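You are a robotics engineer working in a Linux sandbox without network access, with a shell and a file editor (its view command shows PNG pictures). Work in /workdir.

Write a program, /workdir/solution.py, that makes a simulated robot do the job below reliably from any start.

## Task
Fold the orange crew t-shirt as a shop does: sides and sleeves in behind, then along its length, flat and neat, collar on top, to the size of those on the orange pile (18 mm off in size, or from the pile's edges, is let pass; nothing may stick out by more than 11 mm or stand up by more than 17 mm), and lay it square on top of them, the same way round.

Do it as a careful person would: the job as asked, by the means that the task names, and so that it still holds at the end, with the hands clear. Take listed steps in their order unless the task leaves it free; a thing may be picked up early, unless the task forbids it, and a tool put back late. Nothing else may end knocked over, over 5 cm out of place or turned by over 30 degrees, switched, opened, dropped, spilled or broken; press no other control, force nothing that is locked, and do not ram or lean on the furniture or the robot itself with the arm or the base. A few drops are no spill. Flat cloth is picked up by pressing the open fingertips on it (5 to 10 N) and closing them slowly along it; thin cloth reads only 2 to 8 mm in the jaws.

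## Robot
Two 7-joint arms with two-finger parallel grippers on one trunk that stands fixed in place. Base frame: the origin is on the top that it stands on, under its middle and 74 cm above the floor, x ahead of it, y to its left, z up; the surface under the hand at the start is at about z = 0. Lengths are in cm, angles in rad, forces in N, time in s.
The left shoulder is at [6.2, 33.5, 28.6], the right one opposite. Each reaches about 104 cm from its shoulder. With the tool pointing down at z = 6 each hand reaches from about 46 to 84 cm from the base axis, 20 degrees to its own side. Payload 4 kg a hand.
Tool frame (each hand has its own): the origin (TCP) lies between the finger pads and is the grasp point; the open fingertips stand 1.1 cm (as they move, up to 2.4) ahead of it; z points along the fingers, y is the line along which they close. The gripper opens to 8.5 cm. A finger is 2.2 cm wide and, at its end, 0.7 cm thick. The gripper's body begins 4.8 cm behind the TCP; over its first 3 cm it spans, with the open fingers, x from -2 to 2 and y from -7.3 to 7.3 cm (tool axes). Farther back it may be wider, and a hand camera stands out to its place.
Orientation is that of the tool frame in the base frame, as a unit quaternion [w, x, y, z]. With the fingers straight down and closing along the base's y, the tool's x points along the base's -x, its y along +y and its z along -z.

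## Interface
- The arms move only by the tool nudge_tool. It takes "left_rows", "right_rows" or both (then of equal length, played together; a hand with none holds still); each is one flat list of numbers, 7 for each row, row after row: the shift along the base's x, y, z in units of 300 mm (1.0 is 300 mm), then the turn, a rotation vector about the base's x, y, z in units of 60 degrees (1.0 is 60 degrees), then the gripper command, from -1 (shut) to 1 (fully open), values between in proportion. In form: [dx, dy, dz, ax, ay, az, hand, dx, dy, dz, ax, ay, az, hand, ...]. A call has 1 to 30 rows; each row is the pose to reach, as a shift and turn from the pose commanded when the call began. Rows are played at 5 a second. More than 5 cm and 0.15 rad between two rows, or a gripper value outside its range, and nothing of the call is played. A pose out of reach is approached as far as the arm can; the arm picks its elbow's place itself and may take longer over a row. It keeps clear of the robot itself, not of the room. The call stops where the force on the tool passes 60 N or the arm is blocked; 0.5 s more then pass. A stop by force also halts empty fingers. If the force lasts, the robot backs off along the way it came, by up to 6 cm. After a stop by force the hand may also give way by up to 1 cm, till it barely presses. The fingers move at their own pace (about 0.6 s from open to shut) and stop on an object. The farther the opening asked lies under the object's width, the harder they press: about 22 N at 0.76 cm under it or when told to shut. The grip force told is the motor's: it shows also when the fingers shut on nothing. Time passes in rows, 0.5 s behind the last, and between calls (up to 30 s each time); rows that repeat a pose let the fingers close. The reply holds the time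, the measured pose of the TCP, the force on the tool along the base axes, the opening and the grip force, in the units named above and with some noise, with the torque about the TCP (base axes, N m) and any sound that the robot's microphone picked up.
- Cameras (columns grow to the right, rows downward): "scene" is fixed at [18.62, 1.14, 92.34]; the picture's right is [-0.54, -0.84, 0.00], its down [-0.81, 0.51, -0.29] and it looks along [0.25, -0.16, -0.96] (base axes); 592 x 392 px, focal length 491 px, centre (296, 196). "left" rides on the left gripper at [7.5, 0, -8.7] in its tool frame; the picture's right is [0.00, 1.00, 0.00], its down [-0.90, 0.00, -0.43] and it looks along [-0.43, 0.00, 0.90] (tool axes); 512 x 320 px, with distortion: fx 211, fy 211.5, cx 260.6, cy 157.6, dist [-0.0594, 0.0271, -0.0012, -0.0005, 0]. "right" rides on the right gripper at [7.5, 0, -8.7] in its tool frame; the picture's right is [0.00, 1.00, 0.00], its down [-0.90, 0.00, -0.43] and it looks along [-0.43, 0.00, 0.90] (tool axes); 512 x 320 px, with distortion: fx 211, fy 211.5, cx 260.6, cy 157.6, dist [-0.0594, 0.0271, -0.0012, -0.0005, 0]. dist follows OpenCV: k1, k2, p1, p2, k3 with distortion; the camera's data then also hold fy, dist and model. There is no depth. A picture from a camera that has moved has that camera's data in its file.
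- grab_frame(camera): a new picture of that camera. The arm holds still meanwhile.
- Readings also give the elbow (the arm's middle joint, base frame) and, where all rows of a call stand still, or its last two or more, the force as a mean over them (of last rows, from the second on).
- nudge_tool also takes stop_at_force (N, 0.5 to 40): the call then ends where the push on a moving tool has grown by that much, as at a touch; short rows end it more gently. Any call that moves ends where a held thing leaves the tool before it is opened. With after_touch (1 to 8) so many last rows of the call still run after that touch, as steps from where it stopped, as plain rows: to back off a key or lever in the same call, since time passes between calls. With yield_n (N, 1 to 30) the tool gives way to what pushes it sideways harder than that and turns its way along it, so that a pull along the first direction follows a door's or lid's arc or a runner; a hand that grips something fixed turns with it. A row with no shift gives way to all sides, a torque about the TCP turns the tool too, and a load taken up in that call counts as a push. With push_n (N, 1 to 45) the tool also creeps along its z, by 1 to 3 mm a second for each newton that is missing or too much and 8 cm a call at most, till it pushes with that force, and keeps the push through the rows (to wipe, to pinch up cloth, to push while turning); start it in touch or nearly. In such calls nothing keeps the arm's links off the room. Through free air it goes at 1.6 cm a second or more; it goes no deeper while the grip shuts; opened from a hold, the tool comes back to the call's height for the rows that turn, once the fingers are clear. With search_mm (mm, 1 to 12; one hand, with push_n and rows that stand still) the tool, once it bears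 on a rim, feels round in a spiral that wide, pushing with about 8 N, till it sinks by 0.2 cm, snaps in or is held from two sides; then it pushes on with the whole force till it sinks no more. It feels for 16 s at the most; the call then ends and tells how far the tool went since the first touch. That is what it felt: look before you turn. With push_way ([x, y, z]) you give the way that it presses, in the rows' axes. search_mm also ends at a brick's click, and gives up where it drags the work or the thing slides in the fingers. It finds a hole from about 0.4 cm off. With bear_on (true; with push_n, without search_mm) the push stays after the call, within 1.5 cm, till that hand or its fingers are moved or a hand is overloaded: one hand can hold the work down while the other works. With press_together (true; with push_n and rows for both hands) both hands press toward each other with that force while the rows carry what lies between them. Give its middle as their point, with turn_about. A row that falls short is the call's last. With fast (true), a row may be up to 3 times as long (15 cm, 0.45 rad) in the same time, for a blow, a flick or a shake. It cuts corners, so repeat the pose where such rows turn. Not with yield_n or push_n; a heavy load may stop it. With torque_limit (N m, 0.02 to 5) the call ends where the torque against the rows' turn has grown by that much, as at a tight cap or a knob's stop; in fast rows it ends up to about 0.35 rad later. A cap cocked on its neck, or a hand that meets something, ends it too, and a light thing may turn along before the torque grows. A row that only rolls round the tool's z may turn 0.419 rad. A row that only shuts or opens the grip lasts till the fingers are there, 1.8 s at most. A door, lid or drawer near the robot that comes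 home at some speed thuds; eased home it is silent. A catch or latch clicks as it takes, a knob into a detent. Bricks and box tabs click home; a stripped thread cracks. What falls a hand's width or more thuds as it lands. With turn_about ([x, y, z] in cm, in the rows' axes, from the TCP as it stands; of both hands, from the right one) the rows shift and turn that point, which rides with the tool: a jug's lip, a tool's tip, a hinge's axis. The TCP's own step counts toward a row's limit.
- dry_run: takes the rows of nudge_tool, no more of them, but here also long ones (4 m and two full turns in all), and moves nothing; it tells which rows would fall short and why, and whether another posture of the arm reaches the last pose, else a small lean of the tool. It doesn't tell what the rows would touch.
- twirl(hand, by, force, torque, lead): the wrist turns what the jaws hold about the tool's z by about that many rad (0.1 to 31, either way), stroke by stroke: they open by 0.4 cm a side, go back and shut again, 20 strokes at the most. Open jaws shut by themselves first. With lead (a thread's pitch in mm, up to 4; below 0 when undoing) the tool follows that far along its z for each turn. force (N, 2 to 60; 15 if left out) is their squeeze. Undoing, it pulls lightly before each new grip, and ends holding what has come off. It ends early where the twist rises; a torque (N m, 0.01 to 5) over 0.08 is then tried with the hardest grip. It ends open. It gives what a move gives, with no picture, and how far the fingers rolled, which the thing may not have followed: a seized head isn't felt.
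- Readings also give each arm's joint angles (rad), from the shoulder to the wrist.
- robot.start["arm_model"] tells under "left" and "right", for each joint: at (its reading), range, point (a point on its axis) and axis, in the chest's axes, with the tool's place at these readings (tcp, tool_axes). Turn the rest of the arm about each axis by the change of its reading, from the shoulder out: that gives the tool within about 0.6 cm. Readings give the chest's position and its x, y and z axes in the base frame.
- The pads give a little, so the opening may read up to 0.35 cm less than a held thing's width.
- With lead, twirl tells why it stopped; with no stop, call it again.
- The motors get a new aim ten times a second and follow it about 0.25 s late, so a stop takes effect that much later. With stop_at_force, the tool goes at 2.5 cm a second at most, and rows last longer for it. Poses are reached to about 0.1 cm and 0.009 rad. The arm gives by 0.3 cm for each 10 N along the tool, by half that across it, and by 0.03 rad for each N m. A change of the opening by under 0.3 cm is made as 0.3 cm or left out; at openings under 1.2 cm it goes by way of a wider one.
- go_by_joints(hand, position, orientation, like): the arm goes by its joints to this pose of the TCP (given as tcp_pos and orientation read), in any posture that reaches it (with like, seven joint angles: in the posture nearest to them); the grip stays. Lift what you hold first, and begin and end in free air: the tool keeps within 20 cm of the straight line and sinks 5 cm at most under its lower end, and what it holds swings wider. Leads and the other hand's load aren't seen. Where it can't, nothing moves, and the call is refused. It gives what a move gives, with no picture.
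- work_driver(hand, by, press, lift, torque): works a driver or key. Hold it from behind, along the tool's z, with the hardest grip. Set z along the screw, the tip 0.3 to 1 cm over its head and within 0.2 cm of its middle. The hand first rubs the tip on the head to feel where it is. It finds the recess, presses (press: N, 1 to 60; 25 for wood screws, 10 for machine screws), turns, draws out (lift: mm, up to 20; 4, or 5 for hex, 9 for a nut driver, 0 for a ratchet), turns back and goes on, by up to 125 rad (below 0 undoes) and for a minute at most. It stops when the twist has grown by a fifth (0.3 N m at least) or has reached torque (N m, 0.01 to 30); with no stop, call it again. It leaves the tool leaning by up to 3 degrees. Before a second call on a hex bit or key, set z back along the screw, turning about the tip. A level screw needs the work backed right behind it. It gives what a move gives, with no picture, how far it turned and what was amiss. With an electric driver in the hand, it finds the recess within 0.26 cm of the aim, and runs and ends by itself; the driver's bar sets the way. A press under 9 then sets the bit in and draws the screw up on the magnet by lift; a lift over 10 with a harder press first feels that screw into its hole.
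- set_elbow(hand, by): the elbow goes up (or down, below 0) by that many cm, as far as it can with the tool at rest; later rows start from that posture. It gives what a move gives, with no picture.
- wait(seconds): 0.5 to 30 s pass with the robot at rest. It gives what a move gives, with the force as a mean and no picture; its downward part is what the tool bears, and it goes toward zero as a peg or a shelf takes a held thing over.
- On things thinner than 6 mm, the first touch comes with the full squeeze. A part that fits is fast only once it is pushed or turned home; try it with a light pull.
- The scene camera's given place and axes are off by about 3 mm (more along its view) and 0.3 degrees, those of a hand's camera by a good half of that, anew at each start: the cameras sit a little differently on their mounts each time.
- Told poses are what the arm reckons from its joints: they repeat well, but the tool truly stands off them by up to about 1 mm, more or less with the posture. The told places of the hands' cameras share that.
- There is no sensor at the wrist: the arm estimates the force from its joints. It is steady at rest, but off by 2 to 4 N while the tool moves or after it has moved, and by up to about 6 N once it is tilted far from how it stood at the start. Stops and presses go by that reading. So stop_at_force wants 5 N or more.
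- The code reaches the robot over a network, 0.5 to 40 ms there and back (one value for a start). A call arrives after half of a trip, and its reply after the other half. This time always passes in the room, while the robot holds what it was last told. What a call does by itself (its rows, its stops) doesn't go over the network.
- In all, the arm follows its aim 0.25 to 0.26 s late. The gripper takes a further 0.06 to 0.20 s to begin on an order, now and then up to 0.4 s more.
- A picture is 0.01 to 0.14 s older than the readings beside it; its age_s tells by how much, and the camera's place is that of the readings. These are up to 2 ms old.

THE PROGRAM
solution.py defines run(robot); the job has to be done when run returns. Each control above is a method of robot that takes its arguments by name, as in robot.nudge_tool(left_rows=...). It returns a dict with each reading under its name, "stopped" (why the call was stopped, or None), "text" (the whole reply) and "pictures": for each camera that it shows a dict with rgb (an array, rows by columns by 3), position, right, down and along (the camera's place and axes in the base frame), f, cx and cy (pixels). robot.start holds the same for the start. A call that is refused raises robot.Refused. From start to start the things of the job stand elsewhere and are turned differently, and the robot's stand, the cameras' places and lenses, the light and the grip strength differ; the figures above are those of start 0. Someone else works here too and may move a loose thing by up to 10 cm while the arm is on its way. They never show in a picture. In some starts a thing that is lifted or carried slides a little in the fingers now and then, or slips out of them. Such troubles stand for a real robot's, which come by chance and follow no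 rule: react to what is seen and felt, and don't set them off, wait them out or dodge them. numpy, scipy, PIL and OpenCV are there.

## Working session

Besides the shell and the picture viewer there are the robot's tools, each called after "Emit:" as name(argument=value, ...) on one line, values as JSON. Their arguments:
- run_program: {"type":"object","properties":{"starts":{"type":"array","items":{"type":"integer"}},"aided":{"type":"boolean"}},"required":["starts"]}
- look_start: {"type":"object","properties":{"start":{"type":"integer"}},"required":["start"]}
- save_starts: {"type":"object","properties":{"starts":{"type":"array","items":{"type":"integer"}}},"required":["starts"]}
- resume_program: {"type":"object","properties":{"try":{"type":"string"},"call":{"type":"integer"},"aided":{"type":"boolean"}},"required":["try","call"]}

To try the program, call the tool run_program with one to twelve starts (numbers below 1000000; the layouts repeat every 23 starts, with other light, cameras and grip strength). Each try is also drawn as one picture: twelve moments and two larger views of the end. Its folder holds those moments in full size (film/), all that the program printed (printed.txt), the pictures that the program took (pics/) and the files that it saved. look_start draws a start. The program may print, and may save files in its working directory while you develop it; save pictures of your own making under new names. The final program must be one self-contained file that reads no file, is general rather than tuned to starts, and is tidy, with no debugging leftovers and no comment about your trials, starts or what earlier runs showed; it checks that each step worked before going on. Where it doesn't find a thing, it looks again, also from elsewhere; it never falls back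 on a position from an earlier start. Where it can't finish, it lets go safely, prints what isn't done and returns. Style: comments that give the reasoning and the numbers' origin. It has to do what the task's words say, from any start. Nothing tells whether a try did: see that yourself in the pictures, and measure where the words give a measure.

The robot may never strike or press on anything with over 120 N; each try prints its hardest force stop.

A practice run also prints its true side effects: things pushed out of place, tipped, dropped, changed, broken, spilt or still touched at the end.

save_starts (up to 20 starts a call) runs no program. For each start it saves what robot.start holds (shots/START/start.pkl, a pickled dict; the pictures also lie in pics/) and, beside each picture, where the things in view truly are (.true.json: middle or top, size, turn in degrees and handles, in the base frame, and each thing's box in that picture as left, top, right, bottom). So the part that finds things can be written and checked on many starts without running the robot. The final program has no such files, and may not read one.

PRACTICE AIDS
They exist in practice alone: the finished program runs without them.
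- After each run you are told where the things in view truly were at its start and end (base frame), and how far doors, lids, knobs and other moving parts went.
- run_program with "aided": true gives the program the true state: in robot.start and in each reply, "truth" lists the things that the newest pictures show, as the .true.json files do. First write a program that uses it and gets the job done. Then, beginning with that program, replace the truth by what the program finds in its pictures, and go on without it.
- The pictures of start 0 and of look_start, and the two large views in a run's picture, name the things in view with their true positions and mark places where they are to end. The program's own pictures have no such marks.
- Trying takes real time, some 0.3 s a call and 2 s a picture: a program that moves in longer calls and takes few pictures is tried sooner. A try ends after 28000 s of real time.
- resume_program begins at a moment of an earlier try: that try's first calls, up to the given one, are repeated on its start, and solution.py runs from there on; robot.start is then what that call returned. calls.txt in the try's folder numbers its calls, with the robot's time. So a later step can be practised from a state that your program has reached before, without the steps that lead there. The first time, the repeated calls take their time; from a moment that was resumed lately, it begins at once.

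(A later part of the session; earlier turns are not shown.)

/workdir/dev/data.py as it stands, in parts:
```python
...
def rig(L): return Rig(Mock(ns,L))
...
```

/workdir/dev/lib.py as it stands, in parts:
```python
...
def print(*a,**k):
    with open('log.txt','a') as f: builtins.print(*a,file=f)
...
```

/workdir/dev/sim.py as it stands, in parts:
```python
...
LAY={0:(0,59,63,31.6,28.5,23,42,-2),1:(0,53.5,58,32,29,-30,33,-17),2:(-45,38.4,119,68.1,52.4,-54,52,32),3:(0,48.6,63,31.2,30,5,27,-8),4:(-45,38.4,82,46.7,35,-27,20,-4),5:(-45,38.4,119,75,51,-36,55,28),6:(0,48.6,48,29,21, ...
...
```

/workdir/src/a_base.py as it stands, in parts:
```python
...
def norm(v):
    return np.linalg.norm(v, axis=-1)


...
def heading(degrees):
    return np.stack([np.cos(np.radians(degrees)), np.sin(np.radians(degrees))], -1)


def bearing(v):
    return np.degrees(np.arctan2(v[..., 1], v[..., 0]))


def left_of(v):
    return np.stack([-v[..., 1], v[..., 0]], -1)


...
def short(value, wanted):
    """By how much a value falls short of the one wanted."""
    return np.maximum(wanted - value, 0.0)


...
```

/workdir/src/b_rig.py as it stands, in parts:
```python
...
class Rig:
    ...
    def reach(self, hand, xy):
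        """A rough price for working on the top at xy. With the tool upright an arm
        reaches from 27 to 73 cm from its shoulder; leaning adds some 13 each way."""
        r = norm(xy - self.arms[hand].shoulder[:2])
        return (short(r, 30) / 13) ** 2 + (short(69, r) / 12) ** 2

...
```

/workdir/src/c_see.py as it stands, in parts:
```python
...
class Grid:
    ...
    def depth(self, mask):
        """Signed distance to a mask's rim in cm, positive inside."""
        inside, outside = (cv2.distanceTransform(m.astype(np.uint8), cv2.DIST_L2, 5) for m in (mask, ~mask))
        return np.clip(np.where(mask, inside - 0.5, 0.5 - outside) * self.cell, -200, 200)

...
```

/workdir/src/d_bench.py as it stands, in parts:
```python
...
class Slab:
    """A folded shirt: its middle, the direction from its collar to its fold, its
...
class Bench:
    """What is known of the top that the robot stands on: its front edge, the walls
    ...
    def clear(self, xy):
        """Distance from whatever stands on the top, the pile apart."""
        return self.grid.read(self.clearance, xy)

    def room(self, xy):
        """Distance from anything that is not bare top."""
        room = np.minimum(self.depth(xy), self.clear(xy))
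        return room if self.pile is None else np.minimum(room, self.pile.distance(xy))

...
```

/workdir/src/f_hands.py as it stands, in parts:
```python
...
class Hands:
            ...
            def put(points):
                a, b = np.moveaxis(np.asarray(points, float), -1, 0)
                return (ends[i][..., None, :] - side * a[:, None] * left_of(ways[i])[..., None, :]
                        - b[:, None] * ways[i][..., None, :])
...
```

```bash
cd /workdir && cat dev/sim.py dev/hooks.py dev/plans.py dev/exp2.py dev/exp0.py dev/exp1.py dev/tops.py dev/data.py
```

```text
# sim.py layouts : run solution.py on the kinematic mock with drawn pictures
import sys,os,time; sys.path.insert(0,'/workdir/dev')
from mock import Mock
import numpy as np,cv2,json
from scipy.spatial.transform import Rotation
LAY={0:(0,59,63,31.6,28.5,23,42,-2),1:(0,53.5,58,32,29,-30,33,-17),2:(-45,38.4,119,68.1,52.4,-54,52,32),3:(0,48.6,63,31.2,30,5,27,-8),4:(-45,38.4,82,46.7,35,-27,20,-4),5:(-45,38.4,119,75,51,-36,55,28),6:(0,48.6,48,29,21,6,27,-27),7:(-45,38.4,107,70.7,48.5,-40,42,21),8:(0,38.6,123,15,86,6,17,58),9:(-45,33.4,98,51.9,40.8,-71,36,14),10:(-45,43.5,108,69.5,47.1,-12,38,12),11:(-45,33.4,106,53,46,-28,41,15),12:(-45,43.5,113,72,53,-50,48,19),13:(-45,33.4,115,60,53.3,-52,52,23),14:(0,58.6,104,35.8,67.7,17,40,40),15:(-45,38.4,102,54.4,37.1,-66,37,11),16:(-45,33.4,117,67.7,53.9,-37,47,30),17:(-45,33.4,117,72,58,-36,56,38),18:(0,53.6,48,24.3,13.8,1,31,-23),19:(0,53.6,68,34.4,38.7,-23,32,3),20:(-45,38.4,112,66.6,41.2,-19,47,24),21:(-45,38.4,83,43.6,28.3,-71,27,0),22:(-45,38.4,112,67.5,50.9,-30,46,12)}
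class Sim(Mock):
    def __init__(s,ns,L):
        super().__init__(ns,L,Sim.draw); a,s.d,s.end,px,py,pa,hx,hy=LAY[L]; H=ns['heading']; s.n=H(a); s.pile=ns['Slab']((px,py),H(pa),(23.7,21.5),4.1)
        s.poly=np.array([hx,hy])+H(np.arange(0,360,40))*np.array([13,9,10,9,11,9,10,8,9])[:,None]; s.slab=None; s.z=0; s.rays={}
    def set_elbow(s,hand,by):
        p,R=s.A[hand].forward(s.q[hand])[:2]; s.q[hand]=s.A[hand].postures(p,R,np.array([.2])); return s.reply()
    def reply(s):
        r=super().reply()
        for h in s.A: r[h+'_elbow']=s.A[h].forward(s.q[h])[2][0,3].tolist()
        return r
    def draw(s,cam):
        d=dict(s.start['pictures'][cam]); ns=s.ns
        if cam!='scene':
            p,R=(v[0] for v in s.A[cam].forward(s.q[cam])[:2])
            d.update(position=p+R@[7.5,0,-8.7],right=R@[0,1,0],down=R@[-.902,0,-.432],along=R@[-.432,0,.902],dist=[0]*5)
        h,w=d['rgb'].shape[:2]; v,u=np.mgrid[:h,:w]
        ray=((u-d['cx'])/d['f'])[...,None]*d['right']+((v-d['cy'])/d.get('fy',d['f']))[...,None]*d['down']+d['along']; e=np.array(d['position'])
        hit=lambda z:e[:2]+ray[...,:2]*((z-e[2])/np.minimum(ray[...,2],-1e-2))[...,None]
        xy=hit(0); im=np.zeros((h,w,3),'f4'); im[:]=(190,152,108); dep=s.d-xy@s.n
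        im[dep<0]=(185,136,93); im[(dep>82)|(xy@ns['left_of'](s.n)>s.end)]=(150,135,125)
        def slab(S,z):
            im[S.distance(hit(z-1.7 if z>3 else .5))<0]=(205,105,58); k=ns['print_pattern'](S.local(hit(z-.6)))[...,None]; im[:]=im*(1-k)+k*np.array([235,215,200])
        slab(s.pile,4.1)
        if s.poly is not None:
            m=np.zeros((1000,1000),'u1'); cv2.fillPoly(m,[np.round((s.poly[:,::-1]+100)*4).astype('i4')],1); i=np.clip(np.round((hit(.5)+100)*4),0,999).astype(int)
            im[m[i[...,0],i[...,1]]>0]=(205,105,58)
        if s.slab is not None: slab(s.slab,s.slab.top)
        if getattr(s,'marks',None) is not None: k=ns['print_pattern'](s.marks.local(hit(.5)))[...,None]; im[:]=im*(1-k)+k*np.array([235,215,200])
        d['rgb']=im.astype('u1'); return d
def go(L):
    os.makedirs(f'/tmp/mock_start{L}',exist_ok=True); os.chdir(f'/tmp/mock_start{L}'); os.system('rm -f *')
    ns={}; exec(compile(open('/workdir/solution.py').read(),'solution.py','exec'),ns); m=Sim(ns,L); J=ns['Job']
    def hook(name,f):
        if not hasattr(J,name): return
        old=getattr(J,name)
        def new(self,*a,**k):
            r=old(self,*a,**k); f(r,self); return r
        setattr(J,name,new)
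    exec(open('/workdir/dev/hooks.py').read(),{**ns,'hook':hook,'m':m})
    t=time.time(); ns['run'](m)
    L_=open('log.txt').readlines(); pat=sys.argv[2].split(',') if len(sys.argv)>2 else ['NOTE lay']
    return f'== {L} {time.time()-t:.0f}s\n'+''.join(l[:220].rstrip()+'\n' for l in L_ if any(p in l for p in pat))+(''.join(L_[-3:-2]) if any('Traceback' in l for l in L_) else '')
if __name__=='__main__':
    from multiprocessing import Pool
    Ls=range(23) if sys.argv[1]=='all' else [int(x) for x in sys.argv[1].split(',')]
    with Pool(2) as p:
        for r in p.imap(go,Ls): print(r,end='',flush=True)
def lane(r,j):
    d=unit(r[0]-r[1]); t=left_of(d); m.poly=np.array([r[0]+d,r[0]-d*15+t*7,r[1]+d*15+t*7,r[1]-d,r[1]+d*15-t*7,r[0]-d*15-t*7])
def diag(r,j):
    t=unit(r[0]-r[1]); m.poly=np.array([r[0],r[2]+t*10,r[1]])
def side(r,j): m.poly=r
hook('lay_lane',lane); hook('lay_diagonal',diag); hook('lay_side',side)
import sys,glob,cv2,numpy as np
ims=[]
for L in sys.argv[1].split(','):
    for f in sorted(glob.glob(f'/tmp/mock_start{L}/plan_*.png'))[int(sys.argv[3]) if len(sys.argv)>3 else 0:]:
        im=cv2.resize(cv2.imread(f),None,fx=.75,fy=.75,interpolation=cv2.INTER_AREA); cv2.putText(im,L+' '+f.split('_')[-1][:-4],(3,14),0,.5,(0,255,255),1); ims.append(im)
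c=int(sys.argv[2])
while len(ims)%c: ims.append(ims[0]*0)
cv2.imwrite('/workdir/dev/v.png',np.vstack([np.hstack(ims[i:i+c]) for i in range(0,len(ims),c)]))
def packet(g,target,name):
    grid,mask=look(g,target,45,name=name)
    o=grid.outline(mask); (cx,cy),(w,h),a=cv2.minAreaRect(o.astype('f4')); log('rect',np.round([cx,cy,w,h,a],1)); log(g.robot.truth['shirt'])
    return np.array([cx,cy]),a,(w+.8,h+.8),o
def trailer(c0,t0,c1,t1,r,L=18.,n=14,k=1.):
    a0,a1=c0-(L-r)*heading(t0),c1-(L-r)*heading(t1); m=norm(a1-a0)*k; s=np.linspace(0,1,n)[:,None]
    B=[a0,a0+heading(t0)*m/3,a1-heading(t1)*m/3,a1]
    a=(1-s)**3*B[0]+3*s*(1-s)**2*B[1]+3*s*s*(1-s)*B[2]+s**3*B[3]; d=unit((1-s)**2*(B[1]-B[0])+2*s*(1-s)*(B[2]-B[1])+s*s*(B[3]-B[2]))
    return a+L*d,d
def pull(g,edge,out,P,D,Z,w=6.5,bite=4.,zend=0.):
    path=[(at(p,z+fingertip(0)),wrap(bearing(d)-bearing(out)),(0,0),left_of(d)) for p,d,z in zip(P,D,Z)]
    plan,legs=job(g,[(edge,out)],[path],w,bite,hands=[('left',)])
    g.move(*legs); h='left'; p,r=g.aim[h]; d=at(D[-1])
    g.robot.tag='let go'
    p=tcp_for(at(P[-1],zend+.7),r,0)
    g.move({h:(p,),'rows':2},{h:(tcp_for(at(P[-1],zend+.7),r,5)+d*2.5,None,5.),'rows':4},{h:(p+d*4+UP*2,)},{h:(p+d*4+UP*10,None,OPEN)})

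def press_move(g,c,yaw,base,shift,turn,force):
    h='left'; pl=[{h:[(at(c,base+10),tool_down(heading(yaw+f))),(at(c,base+2),tool_down(heading(yaw+f))),(at(c+shift,base+2),tool_down(heading(yaw+f+turn)))]} for f in(0,180)]
    i,q,_=g.choose(pl); g.begin(pl[i],q); pp=pl[i][h]; g.robot.tag='press'
    g.move({h:(at(c,1.1+base+2.5),None,OPEN)}); f0=g.force(h)[2]; z=2.5
    while g.force(h)[2]-f0<force and z>.2:
        z-=.6 if z>1.5 else .3; g.move({h:(at(c,1.1+base+z),)})
    g.move({h:(at(c+shift,1.1+base+z),pp[2][1]),'step':.8}); g.move({h:(at(c+shift,base+10),)})
def body(g):
    v=variant(); C=np.array([35.8,67.7]); A=17.
    def heights(P,top=6.):
        d=np.maximum(abs((P-C)@heading(A))-12.2,abs((P-C)@heading(A+90))-10.75)
        return np.interp(d,[5,18],[top,2.])
    if v=='d':
        press_move(g,C-heading(A)*2,A+90,4.1,heading(A)*3,0,3); look1(g,'left',C,5,name='slide')
        press_move(g,C,A,4.1,np.zeros(2),-15,3); look1(g,'left',C,5,name='twist')
        press_move(g,C,A,4.1,heading(A+90)*3,0,6); look1(g,'left',C,5,name='slide2')
        return
    c,a,size,o=packet(g,[44,-12],'p0'); t=a+90*round((90-a)/90)
    if v=='e':
        press_move(g,c,t+90,0,np.array([-8,15.]),-60,4); c,a,size,o=packet(g,c+[-8,15],'p1'); t=a+90*round((45-a)/90)
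        e=heading(t+138); edge=o[np.argmax(o@e)]+e*.4
        P,D=trailer(c,t+138,C,A+138,norm(edge-c)-5.5+2.7); pull(g,edge,e,P,D,heights(P,7),bite=5.5,w=8,zend=4.1)
    look1(g,'left',C,5,name='end')
def look(g,target,height=58,long_way=None,name='',marks=()):
    pics=[]
    opts={}
    for h,sg in zip(HANDS,(1,-1)):
        poses,prices=view_poses(g.arms[h],np.array(target,float)+[0,sg*8],height,long_way)
        c,q=g.rehearse([{h:[p]} for p in poses]); c=np.where(c<1,c+prices,np.inf)+.1*np.abs(q[h]-g.joints(h)).max(1)
        k=np.argsort(c)[:40]; opts[h]=(c[k],q[h][k],g.arms[h].spheres(q[h][k]))
    (c0,q0,s0),(c1,q1,s1)=opts['left'],opts['right']
    C=np.array([c0[i]+c1+3*g.crowding(s0[i][None],s1) for i in range(len(c0))]); i,j=np.unravel_index(C.argmin(),C.shape)
    g.take_up({'left':q0[i],'right':q1[j]})
    pics=[g.picture(h) for h in HANDS]
    grid=Grid(np.array(target)-42,np.array(target)+42); P=grid.points(.4)
    red=np.full(grid.shape,9.); rgb=np.zeros((*grid.shape,3)); wsum=np.zeros(grid.shape)+1e-9
    for p in pics:
        seen,r,c=p.sample(P,p.redness,p.rgb)
        r=r-np.percentile(r[seen&(grid.xy[...,0]<50)&(grid.xy[...,0]>5)],30)
        red=np.where(seen,np.minimum(red,r),red); w=seen*(unit(p.eye-P)[...,2]/norm(p.eye-P)*50)**8; rgb+=c*w[...,None]; wsum+=w
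    mask=(red>.27)&(red<5)
    t=g.robot.truth.get('pile',dict(centre=[36,68],yaw=107)); d=grid.xy-t['centre'][:2]; u=heading(t['yaw'])
    mask&=~((abs(d@u)<14)&(abs(d@left_of(u))<15.5))
    lab,n=ndimage.label(mask); mask=ndimage.binary_fill_holes(lab==1+np.argmax(np.bincount(lab.ravel())[1:]))
    t=g.robot.truth['shirt']
    show(grid,rgb/wsum[...,None],name,t['own_corners']+[t['neck']],[grid.outline(mask)])
    return grid,mask
def tcp_for(point,r,w):
    # TCP that brings the lowest edge of the fingertips to the point
    return point-r[:,2]*fingertip(w)+UP*1.1*abs(r[2,0])
def pinch_poses(arm,edge,out,flip,w=5.,bite=3.,splay=None):
    c=edge+out*(w/2-bite); lean=arm.easy_lean(at(c,2),np.zeros(2) if splay is None else np.array(splay,float),left_of(out))
    r=tool_down(out*flip,lean); p=tcp_for(at(c),r,w)
    return [(p+[0,0,9],r),(p,r)]
def pinch(g,tg,w=5.,bite=3.,dz=0.,follow=1.,press=.25):
    R={h:g.aim[h][1] for h in tg}
    P={h:tcp_for(at(e+o*(w/2-bite),dz),R[h],w) for h,(e,o) in tg.items()}
    g.move({h:(None,None,w) for h in tg},{h:(P[h]+[0,0,1.2],) for h in tg},{**{h:(P[h],) for h in tg},'rows':2})
    z={h:g.pose(h)[0][2]-P[h][2]+dz for h in tg}
    g.move({**{h:(tcp_for(at(e+o*(w/2-bite-follow*(w/2-.2))+left_of(o)*(0 if follow else .6),z[h]-press),R[h],0),None,0.) for h,(e,o) in tg.items()},'rows':5})
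def job(g,grips,paths,w=5.,bite=3.,hands=None,**kw):
    """grips: [(edge,out)], paths: [[(point,yaw_of_closing)...]] -> best plan over hands and flips"""
    plans=[];keys=[]
    for hs in hands or itertools.permutations(HANDS,len(grips)):
        for fl in itertools.product((1,-1),repeat=len(grips)):
            pl={}
            for h,f,(e,o,*sp),path in zip(hs,fl,grips,paths):
                pp=pinch_poses(g.arms[h],np.array(e,float),unit(o),f,w,bite,*sp)
                for p,yaw,*lean in path:
                    p=np.array(p,float); pp.append((p,tool_down(heading(bearing(unit(o)*f)+yaw),g.arms[h].easy_lean(p,*[np.array(l,float) for l in lean]))))
                pl[h]=pp
            plans.append({h:pl[h] for h in HANDS if h in pl}); keys.append(hs)
    i,q,c=g.choose(plans); log('plan',keys[i],round(c,2)); g.begin(plans[i],q)
    g.robot.tag='pinch'; pinch(g,{h:(np.array(e,float),unit(o)) for h,(e,o,*sp) in zip(keys[i],grips)},w,bite,**kw); g.robot.tag='carry'
    return plans[i],[{h:pp[k] for h,pp in plans[i].items()} for k in range(2,2+len(paths[0]))]
def lean_of(r):
    return unit(r[:2,2])*np.degrees(np.arccos(np.clip(-r[2,2],-1,1)))
def relean(g,h,p,r):
    l0=lean_of(r); l1=g.arms[h].easy_lean(p,l0); e=np.array([1.,0])
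    return p,tool_down(e,l1)@tool_down(e,l0).T@r
def let_go(g,hands,away=(0,0),w=4.):
    g.robot.tag='let go'
    to=lambda h,d,w:(*relean(g,h,g.aim[h][0]+d,g.aim[h][1]),w)
    g.move({**{h:to(h,at(np.array(away)*.2,.3),w) for h in hands},'rows':3},{h:to(h,at(away,1.5),w) for h in hands},{h:to(h,at(away,7),w) for h in hands},{h:to(h,at(away,11),OPEN) for h in hands})
def stretch(g,limit,step=.5,tension=2.5):
    g.robot.tag='stretch'
    d=unit(g.aim['left'][0]-g.aim['right'][0]); T0=None
    while norm(g.aim['left'][0]-g.aim['right'][0])<limit:
        g.move({h:(g.aim[h][0]+d*sg*step,) for h,sg in zip(HANDS,(1,-1))})
        T=(g.force('right')-g.force('left'))@d/2; log('T',round(T,1),round(norm(g.aim['left'][0]-g.aim['right'][0]),1))
        if T>tension: break
    return norm(g.aim['left'][0]-g.aim['right'][0])
def look1(g,h,target,z=0,height=36,name='',k=1,box=22):
    poses,prices=view_poses(g.arms[h],np.array(target,float),height+z)
    plans=[{h:[p]} for p in poses]; i,q,c=g.choose(plans,prices); g.begin(plans[i],q); p=g.picture(h)
    grid=Grid(np.array(target)-box,np.array(target)+box,.125); seen,c=p.sample(grid.points(z),p.rgb)
    t=g.robot.truth.get('pile'); lines=[]
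    if t: u=heading(t['yaw']); lines=[[t['centre'][:2]+a*u*10.75+b*left_of(u)*12.2 for a,b in((1,1),(1,-1),(-1,-1),(-1,1))]]
    t=g.robot.truth['shirt']; log('shirt',t); log('pile',g.robot.truth.get('pile'))
    show(grid,cv2.resize(c,None,fx=1,fy=1)*seen[...,None],name,t['own_corners']+[t['neck']],lines)
def look(g,target,height=58,long_way=None,name='',marks=()):
    pics=[]
    opts={}
    for h,sg in zip(HANDS,(1,-1)):
        poses,prices=view_poses(g.arms[h],np.array(target,float)+[0,sg*8],height,long_way)
        c,q=g.rehearse([{h:[p]} for p in poses]); c=np.where(c<1,c+prices,np.inf)+.1*np.abs(q[h]-g.joints(h)).max(1)
        k=np.argsort(c)[:40]; opts[h]=(c[k],q[h][k],g.arms[h].spheres(q[h][k]))
    (c0,q0,s0),(c1,q1,s1)=opts['left'],opts['right']
    C=np.array([c0[i]+c1+3*g.crowding(s0[i][None],s1) for i in range(len(c0))]); i,j=np.unravel_index(C.argmin(),C.shape)
    g.take_up({'left':q0[i],'right':q1[j]})
    pics=[g.picture(h) for h in HANDS]
    grid=Grid(np.array(target)-42,np.array(target)+42); P=grid.points(.4)
    red=np.full(grid.shape,9.); rgb=np.zeros((*grid.shape,3)); wsum=np.zeros(grid.shape)+1e-9
    for p in pics:
        seen,r,c=p.sample(P,p.redness,p.rgb)
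        r=r-np.percentile(r[seen&(grid.xy[...,0]<50)&(grid.xy[...,0]>5)],30)
        red=np.where(seen,np.minimum(red,r),red); w=seen*(unit(p.eye-P)[...,2]/norm(p.eye-P)*50)**8; rgb+=c*w[...,None]; wsum+=w
    mask=(red>.27)&(red<5)
    t=g.robot.truth['pile']; d=grid.xy-t['centre'][:2]; u=heading(t['yaw'])
    mask&=~((abs(d@u)<14)&(abs(d@left_of(u))<15.5))
    lab,n=ndimage.label(mask); mask=ndimage.binary_fill_holes(lab==1+np.argmax(np.bincount(lab.ravel())[1:]))
    t=g.robot.truth['shirt']
    show(grid,rgb/wsum[...,None],name,t['own_corners']+[t['neck']],[grid.outline(mask)])
    return grid,mask
def pinch_poses(edge,out,flip,w=5.,bite=3.):
    # inner finger lands `bite` inside the edge
    r=tool_down(out*flip); c=edge+out*(w/2-bite)
    return [(at(c,11),r),(at(c,fingertip(w)),r)]
def pinch(g,tg,w=5.,bite=3.,dz=0.,follow=1.):
    g.move({h:(None,None,w) for h in tg},{h:(at(e+o*(w/2-bite),fingertip(w)+1.2),) for h,(e,o) in tg.items()},{**{h:(at(e+o*(w/2-bite),fingertip(w)+dz),) for h,(e,o) in tg.items()},'rows':2})
    z={h:g.pose(h)[0][2]-fingertip(w) for h in tg}
    g.move({**{h:(at(e+o*(w/2-bite-follow*(w/2-.2)),fingertip(0)+z[h]-.25),None,0.) for h,(e,o) in tg.items()},'rows':5})
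def carry(g,h,p,r0,p0):
    a=g.arms[h]; yaw=bearing(a.outward(p))-bearing(a.outward(p0))
    return p,tool_down((spin(UP,yaw)@r0[:,1])[:2],a.easy_lean(p))
def lay1(g,edge,out,A,B,shake=False):
    plans=[]
    for h in HANDS:
        for flip in(1,-1):
            pp=pinch_poses(edge,out,flip); p0,r0=pp[1]
            plans.append({h:pp+[carry(g,h,p,r0,p0) for p in(at(edge,25),at(A,60),at((A+B)/2,31),at(B,4))]})
    i,q,c=g.choose(plans); g.begin(plans[i],q); (h,pp),=plans[i].items()
    g.robot.tag='pinch'; pinch(g,{h:(edge,out)})
    g.robot.tag='lift'; g.move({h:pp[2]},{h:pp[3]})
    if shake:
        p=pp[3][0]; g.move({h:(p+[0,0,8],)},{h:(p-[0,0,5],)},{h:(p+[0,0,8],)},{h:(p-[0,0,5],)},{h:(p,)},{'rows':2},fast=True)
    g.robot.tag='lay'; g.move({h:pp[4]},{h:pp[5]},{h:(None,None,5.)},{h:(pp[5][0]+[0,0,12],None,OPEN)})
def ends(grid,mask):
    o=grid.outline(mask); d=norm(o[:,None]-o[None]); i,j=np.unravel_index(d.argmax(),d.shape)
    res=[]
    for e in(o[i],o[j]):
        pts=grid.xy[mask]; res.append((e,unit(e-pts[norm(pts-e)<5].mean(0))))
    return sorted(res,key=lambda t:-t[0][1])
def lay2(g,tg,mid0,mid1,hang,span,along=np.array([0,1.])):
    plans=[]
    for fl in itertools.product((1,-1),repeat=2):
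        pl={}
        for h,f,sg in zip(HANDS,fl,(1,-1)):
            pp=pinch_poses(*tg[h],f); r0=pp[0][1]
            yaw=bearing(along*sg)-bearing(tg[h][0]-tg[OTHER[h]][0])
            cl=(spin(UP,yaw)@r0[:,1])[:2]
            for p in(at(mid0+along*sg*(span/2-6),hang),at(mid1+along*sg*span/2,3.5)): pp.append((p,tool_down(cl,g.arms[h].easy_lean(p))))
            pl[h]=pp
        plans.append(pl)
    i,q,c=g.choose(plans); pl=plans[i]; g.begin(pl,q)
    g.robot.tag='pinch2'; pinch(g,tg)
    g.robot.tag='lift2'; g.move({h:(g.aim[h][0]+[0,0,8],) for h in HANDS},{h:pl[h][2] for h in HANDS})
    g.robot.tag='stretch'
    for k in range(14):
        g.move({h:(g.aim[h][0]+at(along*sg*.8),) for h,sg in zip(HANDS,(1,-1))})
        T=(g.force('right')-g.force('left'))[:2]@along/2; log('T',T,norm(g.aim['left'][0]-g.aim['right'][0]))
        if T>3.: break
    span=norm(g.aim['left'][0]-g.aim['right'][0])-1
    g.picture('scene')
    g.robot.tag='lay2'
    g.move({h:(at(mid1+along*sg*span/2,3.5),pl[h][3][1]) for h,sg in zip(HANDS,(1,-1))},{h:(None,None,5.) for h in HANDS},{h:(at(mid1+along*sg*span/2,16),None,OPEN) for h,sg in zip(HANDS,(1,-1))})
def body(g):
    v=start_no()//23
    grid,mask=look(g,[40,30],50,name='heap')
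    o=grid.outline(mask); c=grid.xy[mask].mean(0)
    d=heading(30*v); e=o[np.argmax(o@d)]; pts=grid.xy[mask]; out=unit(e-pts[norm(pts-e)<5].mean(0))
    A,B=np.array([38,28.]),np.array([38,-26.])
    lay1(g,e,out,A,B)
    grid,mask=look(g,[38,0],58,[0,1],'strip1')
    lay1(g,*ends(grid,mask)[0],A,B)
    grid,mask=look(g,[38,0],58,[0,1],'strip2')
    E=ends(grid,mask)
    lay2(g,dict(zip(HANDS,E)),np.array([30,0.]),np.array([54,0.]),36,norm(E[0][0]-E[1][0])) if v%2 else lay2(g,dict(zip(HANDS,E)),np.array([56,0.]),np.array([29,0.]),36,norm(E[0][0]-E[1][0]))
    grid,mask=look(g,[38,0],58,[0,1],'diag')
import sys,glob,numpy as np,cv2
# tops.py RUN pattern[,pattern] [starts] [cols] [size]
run=sys.argv[1]
ds=sorted(glob.glob(f'/workdir/runs/{run}_*'),key=lambda d:int(d.split('start')[-1].split('_')[0]))
if len(sys.argv)>3 and sys.argv[3]!='all': ds=[d for d in ds if d.split('start')[-1].split('_')[0] in sys.argv[3].split(',')]
cols=int(sys.argv[4]) if len(sys.argv)>4 else 4
W=int(sys.argv[5]) if len(sys.argv)>5 else 1800//cols
ims=[]
for d in ds:
    for f in sorted(f for p in sys.argv[2].split(',') for f in glob.glob(f'{d}/top_*{p}*.png')):
        a=cv2.imread(f); k=W/max(a.shape[:2]); a=cv2.resize(a,None,fx=k,fy=k,interpolation=cv2.INTER_AREA)[:W,:W]
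        im=np.zeros((W,W,3),'u1'); im[:a.shape[0],:a.shape[1]]=a
        cv2.putText(im,d.split('start')[-1]+' '+f.split('top_')[-1][:-4],(3,14),0,.5,(0,255,255),2); ims.append(im)
while len(ims)%cols: ims.append(np.zeros_like(ims[0]))
cv2.imwrite('/workdir/dev/v.png',np.vstack([np.hstack(ims[i:i+cols]) for i in range(0,len(ims),cols)]))
import sys,os; sys.path.insert(0,'/workdir/dev')
from mock import Mock
import numpy as np,pickle,glob,cv2
np.set_printoptions(precision=1,suppress=True,linewidth=170)
src=''.join(open(f).read() for f in sorted(glob.glob('/workdir/src/[a-y]_*.py')))
ns={}; exec(compile(src,'src','exec'),ns); globals().update({k:v for k,v in ns.items() if k[0]!='_'})
def rig(L): return Rig(Mock(ns,L))
def start_pics(g):
    return [Picture(g.robot.start['pictures'][c],c,{h:g.spheres(h)[0] for h in HANDS}) for c in('scene','left','right')]
def run_pics(d,g):
    P=pickle.load(open(d+'/pics.pkl','rb'))
    return [Picture(p,c,{h:g.arms[h].spheres(np.array([p['joints'][h]]))[0] for h in HANDS}) for _,c,p in P]
def survey_pics(L,g): return run_pics(glob.glob(f'/workdir/runs/02[34]_start{230+24*L}')[0],g)
def mosaic(pics,grid,z=0):
    P=grid.points(z); rgb=np.zeros((*grid.shape,3)); ws=np.zeros(grid.shape)+1e-30
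    for p in pics:
        seen,c=p.sample(P,p.rgb); w=seen*(unit(p.eye-P)[...,2]/norm(p.eye-P)*50)**12; rgb+=c*w[...,None]; ws+=w
    return (rgb/ws[...,None]).astype('u1')
def img(rgb): return np.ascontiguousarray(rgb[::-1,::-1,::-1])
def pix(grid,p,k=1):
    i=(np.asarray(p)[:2]-grid.low)/grid.cell
    return int((grid.shape[1]-.5-i[1])*k),int((grid.shape[0]-.5-i[0])*k)
def sheet(ims,c,name='/workdir/dev/v.png'):
    ims=list(ims)
    while len(ims)%c: ims.append(ims[0]*0)
    cv2.imwrite(name,np.vstack([np.hstack(ims[i:i+c]) for i in range(0,len(ims),c)]))
```

View /workdir/dev/v.png

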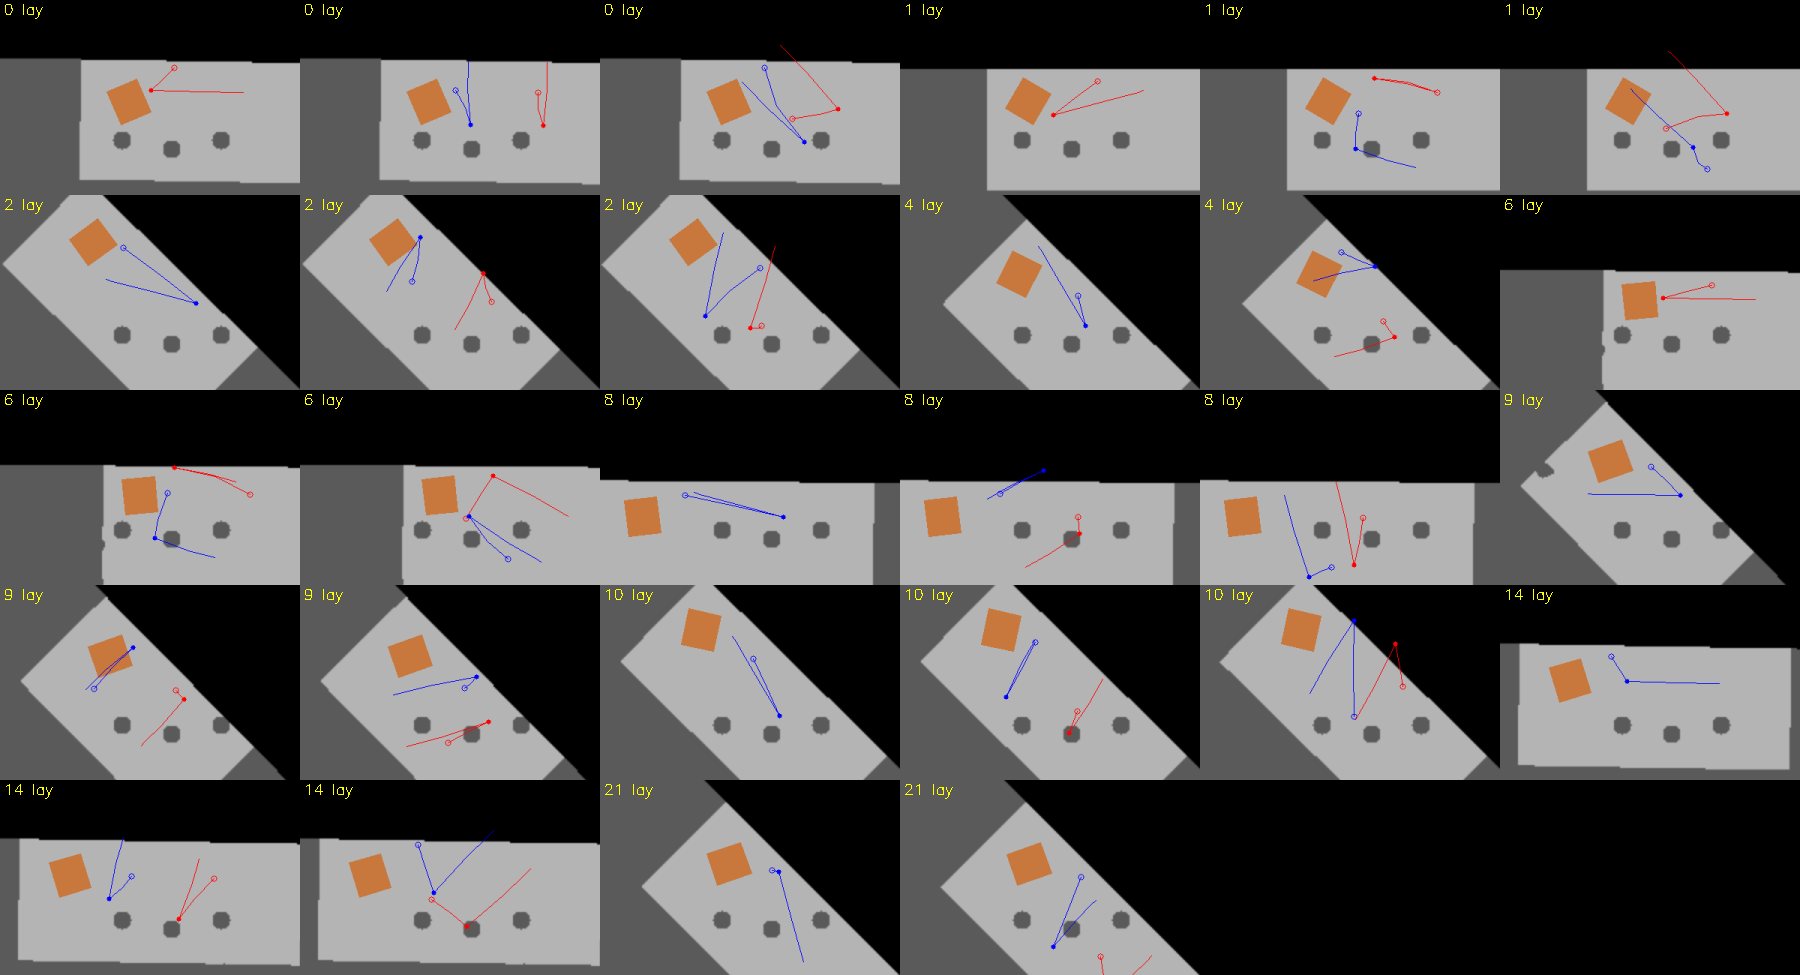

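```bash
cd /workdir && ls runs/ | tail -40 | tr '\n' ' '; ls runs/024_start734 runs/024_start734/film; python3 - <<'E'
import pickle
s=pickle.load(open('shots/21/start.pkl','rb'))
print(s['arm_model']['left']['range'])
E
cat dev/mock.py
```

```text
011_start198 012_start60 013_start60 014_start60 015_start60 016_start60 017_start60 018_start60 019_start60 020_start60 021_start60 022_start60 023_start230 023_start254 023_start278 023_start302 023_start326 023_start350 023_start374 023_start398 023_start422 023_start446 023_start470 023_start494 024_start518 024_start542 024_start566 024_start590 024_start614 024_start638 024_start662 024_start686 024_start710 024_start734 024_start758 025_start60 026_start60 027_start60 028_start60 029_start60 runs/024_start734:
calls.txt
film
film.png
log.txt
pics
pics.pkl
printed.txt
solution.py

runs/024_start734/film:
00_0s.png
01_0s.png
02_0s.png
03_7s.png
04_17s.png
05_17s.png
06_17s.png
07_17s.png
08_22s.png
09_28s.png
10_28s.png
11_31s.png
[[-3.05433, 3.05433], [-2.19911, 2.19911], [-3.05433, 3.05433], [0.03491, 2.53073], [-3.05433, 3.05433], [-2.04204, 2.04204], [-3.05433, 3.05433]]
# kinematic stand-in for the robot, to catch coding errors before a real try
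import pickle,sys,os,numpy as np
from scipy.spatial.transform import Rotation
class Mock:
    class Refused(Exception): pass
    def __init__(s,ns,start=0,render=None):
        import json
        s.start=pickle.load(open(f'/workdir/shots/{start}/start.pkl','rb')); s.ns=ns; s.render=render
        s.start['truth']=sum([json.load(open(f'/workdir/shots/{start}/pics/000_{c}.true.json'))['things'] for c in('scene','left','right')],[])
        s.A={h:ns['Arm'](s.start,h) for h in('left','right')}; s.q={h:np.array([s.start[h+'_joint angles']]) for h in s.A}; s.w={h:8.5 for h in s.A}; s.t=0
    def reply(s):
        r={'time':round(s.t,1),'stopped':None,'text':''}
        for h in s.A:
            p,R=(v[0] for v in s.A[h].forward(s.q[h])[:2]); x,y,z,w=Rotation.from_matrix(R).as_quat()
            r.update({h+'_tcp_pos':p.tolist(),h+'_orientation':[w,x,y,z],h+'_joint angles':s.q[h][0].tolist(),h+'_opening':max(s.w[h],.4),h+'_wrist_force':[0,0,0],h+'_finger_force':20})
        return r
    def nudge_tool(s,left_rows=None,right_rows=None,**k):
        for h,rows in(('left',left_rows),('right',right_rows)):
            if rows is None: continue
            rows=np.reshape(rows,(-1,7)); assert len(rows)<=30
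            p,R=(v[0] for v in s.A[h].forward(s.q[h])[:2])
            for row in rows:
                s.q[h]=s.A[h].follow(s.q[h],(p+row[:3]*30)[None],(Rotation.from_rotvec(row[3:6]*np.pi/3).as_matrix()@R)[None],4); s.w[h]=(row[6]+1)*4.25
            n=len(rows)
        s.t+=n*.2+.5
        return s.reply()
    def go_by_joints(s,hand,position,orientation,like):
        s.t+=1+2.2*np.abs(s.q[hand]-like).max(); s.q[hand]=np.array([like]); return s.reply()
    def wait(s,seconds): s.t+=seconds; return s.reply()
    def grab_frame(s,camera):
        return {'pictures':{camera:s.render(s,camera) if s.render else s.start['pictures'][camera]}}
if __name__=='__main__':
    os.makedirs('/tmp/mock_start0',exist_ok=True); os.chdir('/tmp/mock_start0'); open('log.txt','w')
    ns={}; exec(compile(open('/workdir/solution.py').read(),'solution.py','exec'),ns); ns['run'](Mock(ns))
    print(''.join(l[:160].rstrip()+'\n' for l in open('log.txt').readlines()[-14:]))
```

```bash
cd /workdir && python3 - <<'E'
import cv2,numpy as np
ims=[cv2.imread(f'runs/{d}/film/11_'+[f for f in __import__("os").listdir(f'runs/{d}/film') if f.startswith('11_')][0][3:]) for d in ('024_start734','023_start422','023_start374','023_start326')]
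print(ims[0].shape)
ims=[cv2.resize(i,(800,int(800*i.shape[0]/i.shape[1]))) for i in ims]
cv2.imwrite('dev/v.png',np.vstack([np.hstack(ims[:2]),np.hstack(ims[2:])]))
E
```

```text
(400, 640, 3)
```

View /workdir/dev/v.png

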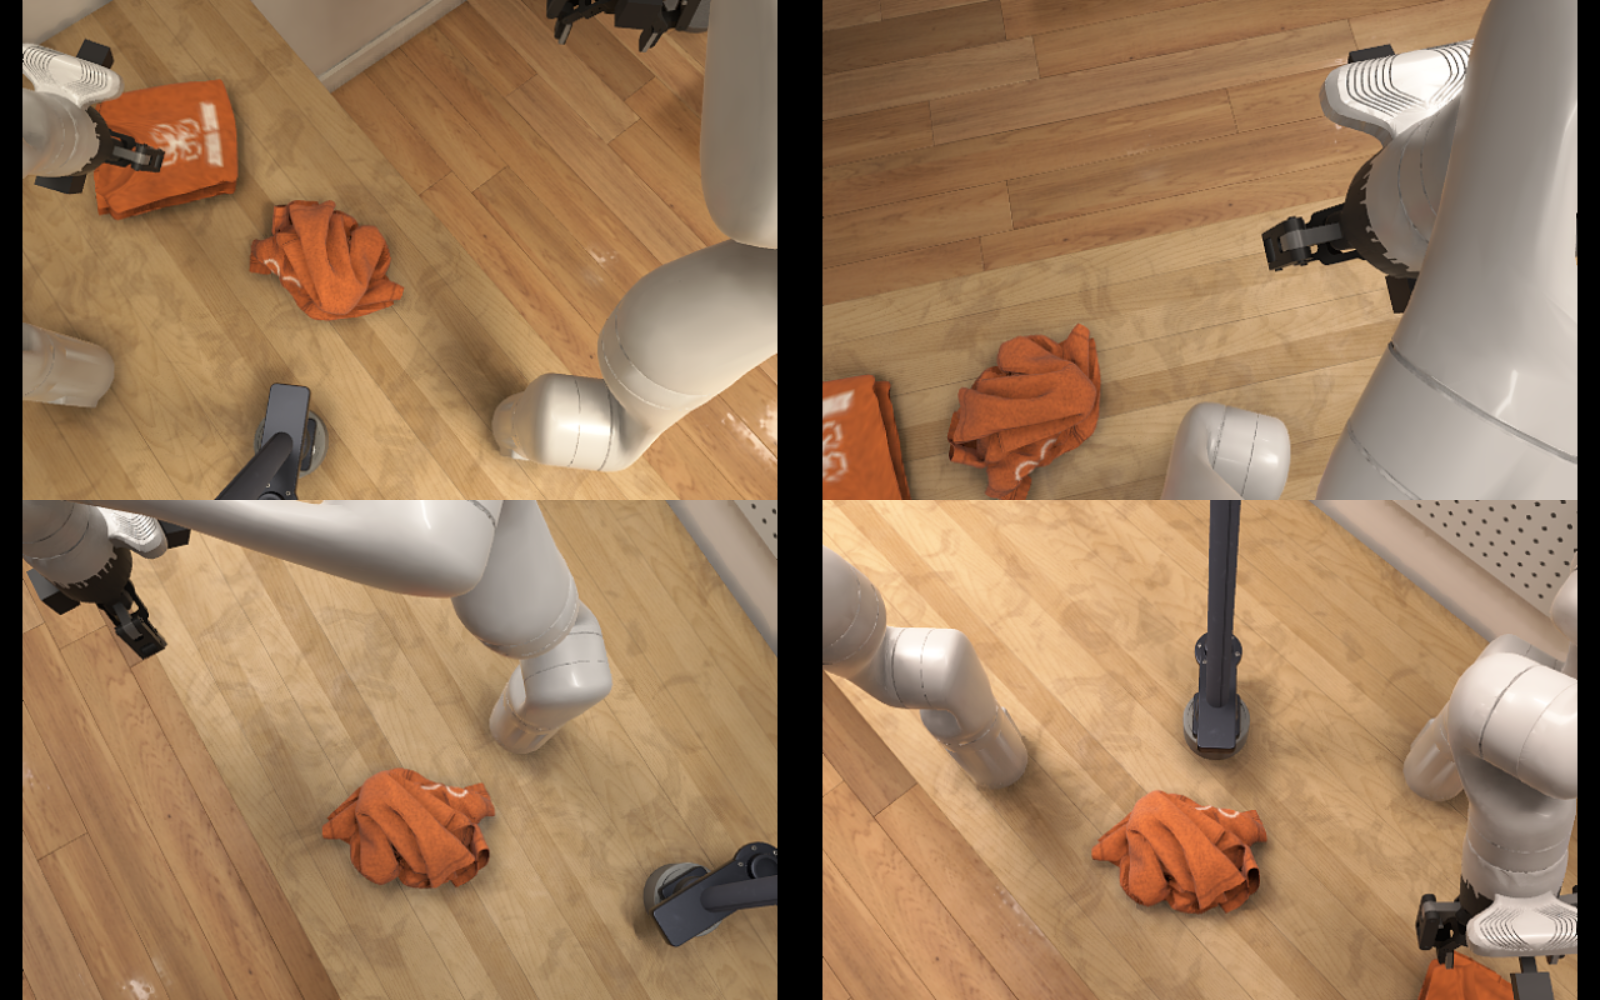

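```bash
cd /workdir && cat > dev/t11.py <<'E'
from data import *
import sim
def truebench(L):
    g=rig(L); a,d,end,px,py,pa,hx,hy=sim.LAY[L]; b=Bench(g); b.normal=heading(a); b.along=left_of(b.normal); b.offset=d
    g.walls=[(-b.normal,80-d),(b.along,end),(-b.along,70)]
    taken=np.zeros(b.grid.shape,bool)
    for n,o in g.walls: taken|=b.grid.xy@n>o
    for f,r in zip((*b.columns,(0,0)),(5,5,5.5)): taken|=norm(b.grid.xy-f)<r
    b.clearance=b.grid.depth(~taken); b.pile=Slab((px,py),heading(pa),(23.7,21.5),4.1)
    return g,b
def ease(g,h,xy,z,way,wish=0,lim=35):
    lam=np.radians(np.linspace(-lim,lim,9))
    w=(xy-g.arms[h].shoulder[:2])[...,None,:]-31*np.sin(lam)[:,None]*way[...,None,:]
    d=np.sqrt((w**2).sum(-1)+(z+31*np.cos(lam)-28.6)**2)
    return ((short(d,31)/4)**2+(short(69,d)/3.5)**2+((np.degrees(lam)-wish)/70)**2).min(-1)
if __name__=='__main__':
  for L in range(23):
    g,b=truebench(L)
    xy=b.grid.xy[::2,::2].reshape(-1,2); xy=xy[(b.room(xy)>0)&(xy[:,0]>-5)&(g.reach('left',xy)<2)&(g.reach('right',xy)<2)]
    D=heading(np.arange(0,360,10)); O=np.repeat(xy,len(D),0); d=np.tile(D,(len(xy),1))
    out=[]
    for chi in(1,-1):
        u=chi*left_of(d); put=lambda a,bb:O+(a-22.5)*u-bb*d
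        both=lambda f:np.minimum(f('left','right',1),f('right','left',-1))
        cross=lambda s,k=1:(short(s*k*u[:,1],.2)/.7)**2
        w=both(lambda h0,h1,s:ease(g,h0,put(43.5,1),3,d,-30)+ease(g,h1,put(1.8,1),3,d,-30)+cross(s))
        def pin(h,p,outs): return np.min([ease(g,h,p,2,left_of(u*np.sin(np.radians(o))-d*np.cos(np.radians(o)))) for o in outs],0)
        f2=both(lambda h0,h1,s:pin(h0,put(38,35),(-20,15,50))+pin(h1,put(1.5,26.5),(0,-45,-90))+cross(s))
        R=lambda p,m:short(b.room(p),m)
        hard=sum((R(put(a,bb),m)/2)**2 for a,bb,m in((43.5,0,2),(1.8,0,2),(38.4,37,3),(0,28.2,3)))
        soft=sum(short(b.clear(put(a,bb)),1)/3+R(put(a,bb),.5)/10 for a in np.linspace(0,47,10) for bb in(0,7,14,21,28))
        sw=np.max([short(b.clear(put(a,bb)),0) for a in np.linspace(0,47,10) for bb in(32,36,40)],0)/8
        c=w+f2+hard+soft+sw
        for name,sel in(('out',d@b.normal>.5),('in',d@b.normal<-.5),('L',d@b.along>.866),('R',d@b.along<-.866)):
            k=np.where(sel,c,99).argmin(); out.append(f'{chi:+d}{name}:{c[k]:.1f}')
        k=c.argmin(); out.append(f'[{O[k]} {bearing(d[k]):.0f} w{w[k]:.1f} f{f2[k]:.1f} h{hard[k]:.1f} s{soft[k]:.1f} {sw[k]:.1f}]\n  ')
    print(L,*out[:-1],out[-1].strip())
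E
cd dev && OMP_NUM_THREADS=1 python3 t11.py
```

```text
0 +1out:0.0 +1in:0.0 +1L:0.1 +1R:0.0 [[ 12. -44.] 180 w0.0 f0.0 h0.0 s0.0 0.0]
   -1out:0.1 -1in:0.0 -1L:0.1 -1R:0.0 [[ 14. -44.] -170 w0.0 f0.0 h0.0 s0.0 0.0]
1 +1out:0.1 +1in:0.0 +1L:0.8 +1R:0.0 [[ 12. -44.] 180 w0.0 f0.0 h0.0 s0.0 0.0]
   -1out:0.2 -1in:0.0 -1L:0.5 -1R:0.3 [[ 14. -44.] -170 w0.0 f0.0 h0.0 s0.0 0.0]
2 +1out:0.0 +1in:0.0 +1L:0.2 +1R:0.3 [[ -4. -40.] -30 w0.0 f0.0 h0.0 s0.0 0.0]
   -1out:0.0 -1in:0.0 -1L:0.4 -1R:0.0 [[14. 44.] 180 w0.0 f0.0 h0.0 s0.0 0.0]
3 +1out:0.3 +1in:0.8 +1L:1.7 +1R:1.1 [[ 38. -22.] 20 w0.0 f0.1 h0.0 s0.0 0.2]
   -1out:0.3 -1in:0.7 -1L:1.4 -1R:2.2 [[ 42. -36.] 10 w0.0 f0.1 h0.0 s0.0 0.2]
4 +1out:0.0 +1in:2.0 +1L:0.2 +1R:0.3 [[ -4. -40.] -30 w0.0 f0.0 h0.0 s0.0 0.0]
   -1out:0.1 -1in:0.7 -1L:0.6 -1R:0.1 [[24.  2.] -120 w0.0 f0.1 h0.0 s0.0 0.0]
5 +1out:0.0 +1in:0.0 +1L:0.2 +1R:0.3 [[ -4. -40.] -30 w0.0 f0.0 h0.0 s0.0 0.0]
   -1out:0.0 -1in:0.0 -1L:0.4 -1R:0.0 [[12. 44.] 180 w0.0 f0.0 h0.0 s0.0 0.0]
6 +1out:0.3 +1in:1.2 +1L:1.7 +1R:1.1 [[ 40. -28.] 10 w0.0 f0.1 h0.0 s0.0 0.2]
   -1out:0.3 -1in:0.9 -1L:1.3 -1R:2.2 [[ 42. -36.] 10 w0.0 f0.1 h0.0 s0.0 0.3]
7 +1out:0.0 +1in:0.0 +1L:0.2 +1R:0.3 [[ -4. -40.] -30 w0.0 f0.0 h0.0 s0.0 0.0]
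   -1out:0.0 -1in:0.0 -1L:0.4 -1R:0.0 [[14. 42.] 170 w0.0 f0.0 h0.0 s0.0 0.0]
8 +1out:0.0 +1in:1.7 +1L:1.7 +1R:1.8 [[ 0. 44.] 0 w0.0 f0.0 h0.0 s0.0 0.0]
   -1out:0.0 -1in:1.7 -1L:1.8 -1R:1.7 [[  0. -44.] 0 w0.0 f0.0 h0.0 s0.0 0.0]
9 +1out:0.0 +1in:0.1 +1L:0.7 +1R:0.7 [[ -4. -40.] -30 w0.0 f0.0 h0.0 s0.0 0.0]
   -1out:0.1 -1in:0.0 -1L:0.6 -1R:0.7 [[10. 44.] -170 w0.0 f0.0 h0.0 s0.0 0.0]
10 +1out:0.0 +1in:0.0 +1L:0.1 +1R:0.2 [[ -4. -40.] -20 w0.0 f0.0 h0.0 s0.0 0.0]
   -1out:0.0 -1in:0.0 -1L:0.3 -1R:0.0 [[14. 42.] 170 w0.0 f0.0 h0.0 s0.0 0.0]
11 +1out:0.0 +1in:0.0 +1L:0.7 +1R:0.7 [[22. 28.] 120 w0.0 f0.0 h0.0 s0.0 0.0]
   -1out:0.0 -1in:0.1 -1L:0.6 -1R:0.5 [[44.  2.] -40 w0.0 f0.0 h0.0 s0.0 0.0]
12 +1out:0.0 +1in:0.0 +1L:0.1 +1R:0.2 [[ -4. -40.] -20 w0.0 f0.0 h0.0 s0.0 0.0]
   -1out:0.0 -1in:0.0 -1L:0.3 -1R:0.0 [[14. 42.] 170 w0.0 f0.0 h0.0 s0.0 0.0]
13 +1out:0.0 +1in:0.0 +1L:0.6 +1R:0.3 [[18. 32.] 120 w0.0 f0.0 h0.0 s0.0 0.0]
   -1out:0.0 -1in:0.0 -1L:0.5 -1R:0.1 [[12. 48.] 180 w0.0 f0.0 h0.0 s0.0 0.0]
14 +1out:0.0 +1in:0.0 +1L:0.0 +1R:0.0 [[ 12. -44.] 180 w0.0 f0.0 h0.0 s0.0 0.0]
   -1out:0.0 -1in:0.0 -1L:0.0 -1R:0.0 [[ 14. -44.] -170 w0.0 f0.0 h0.0 s0.0 0.0]
15 +1out:0.0 +1in:0.0 +1L:0.2 +1R:0.3 [[ -4. -40.] -20 w0.0 f0.0 h0.0 s0.0 0.0]
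   -1out:0.1 -1in:0.1 -1L:0.4 -1R:0.1 [[12. 44.] 180 w0.0 f0.0 h0.0 s0.0 0.0]
16 +1out:0.0 +1in:0.0 +1L:0.7 +1R:0.3 [[ -4. -40.] -30 w0.0 f0.0 h0.0 s0.0 0.0]
   -1out:0.0 -1in:0.0 -1L:0.4 -1R:0.1 [[12. 44.] 180 w0.0 f0.0 h0.0 s0.0 0.0]
17 +1out:0.0 +1in:0.0 +1L:0.7 +1R:0.3 [[ -4. -40.] -30 w0.0 f0.0 h0.0 s0.0 0.0]
   -1out:0.0 -1in:0.0 -1L:0.4 -1R:0.1 [[12. 44.] 180 w0.0 f0.0 h0.0 s0.0 0.0]
18 +1out:0.1 +1in:0.0 +1L:1.3 +1R:0.1 [[ 12. -44.] 180 w0.0 f0.0 h0.0 s0.0 0.0]
   -1out:0.2 -1in:0.0 -1L:0.5 -1R:2.0 [[ 14. -44.] -170 w0.0 f0.0 h0.0 s0.0 0.0]
19 +1out:0.1 +1in:0.0 +1L:0.9 +1R:0.0 [[ 12. -44.] 180 w0.0 f0.0 h0.0 s0.0 0.0]
   -1out:0.1 -1in:0.0 -1L:0.3 -1R:0.2 [[ 14. -44.] -170 w0.0 f0.0 h0.0 s0.0 0.0]
20 +1out:0.0 +1in:0.0 +1L:0.2 +1R:0.3 [[ -4. -40.] -20 w0.0 f0.0 h0.0 s0.0 0.0]
   -1out:0.0 -1in:0.0 -1L:0.4 -1R:0.0 [[12. 44.] 180 w0.0 f0.0 h0.0 s0.0 0.0]
21 +1out:0.0 +1in:2.0 +1L:0.4 +1R:0.6 [[ -4. -40.] -20 w0.0 f0.0 h0.0 s0.0 0.0]
   -1out:0.1 -1in:1.2 -1L:0.8 -1R:0.4 [[ -4. -40.] -20 w0.0 f0.0 h0.0 s0.0 0.1]
22 +1out:0.0 +1in:0.0 +1L:0.2 +1R:0.3 [[ -4. -40.] -20 w0.0 f0.0 h0.0 s0.0 0.0]
   -1out:0.0 -1in:0.0 -1L:0.4 -1R:0.0 [[12. 44.] 180 w0.0 f0.0 h0.0 s0.0 0.0]
```

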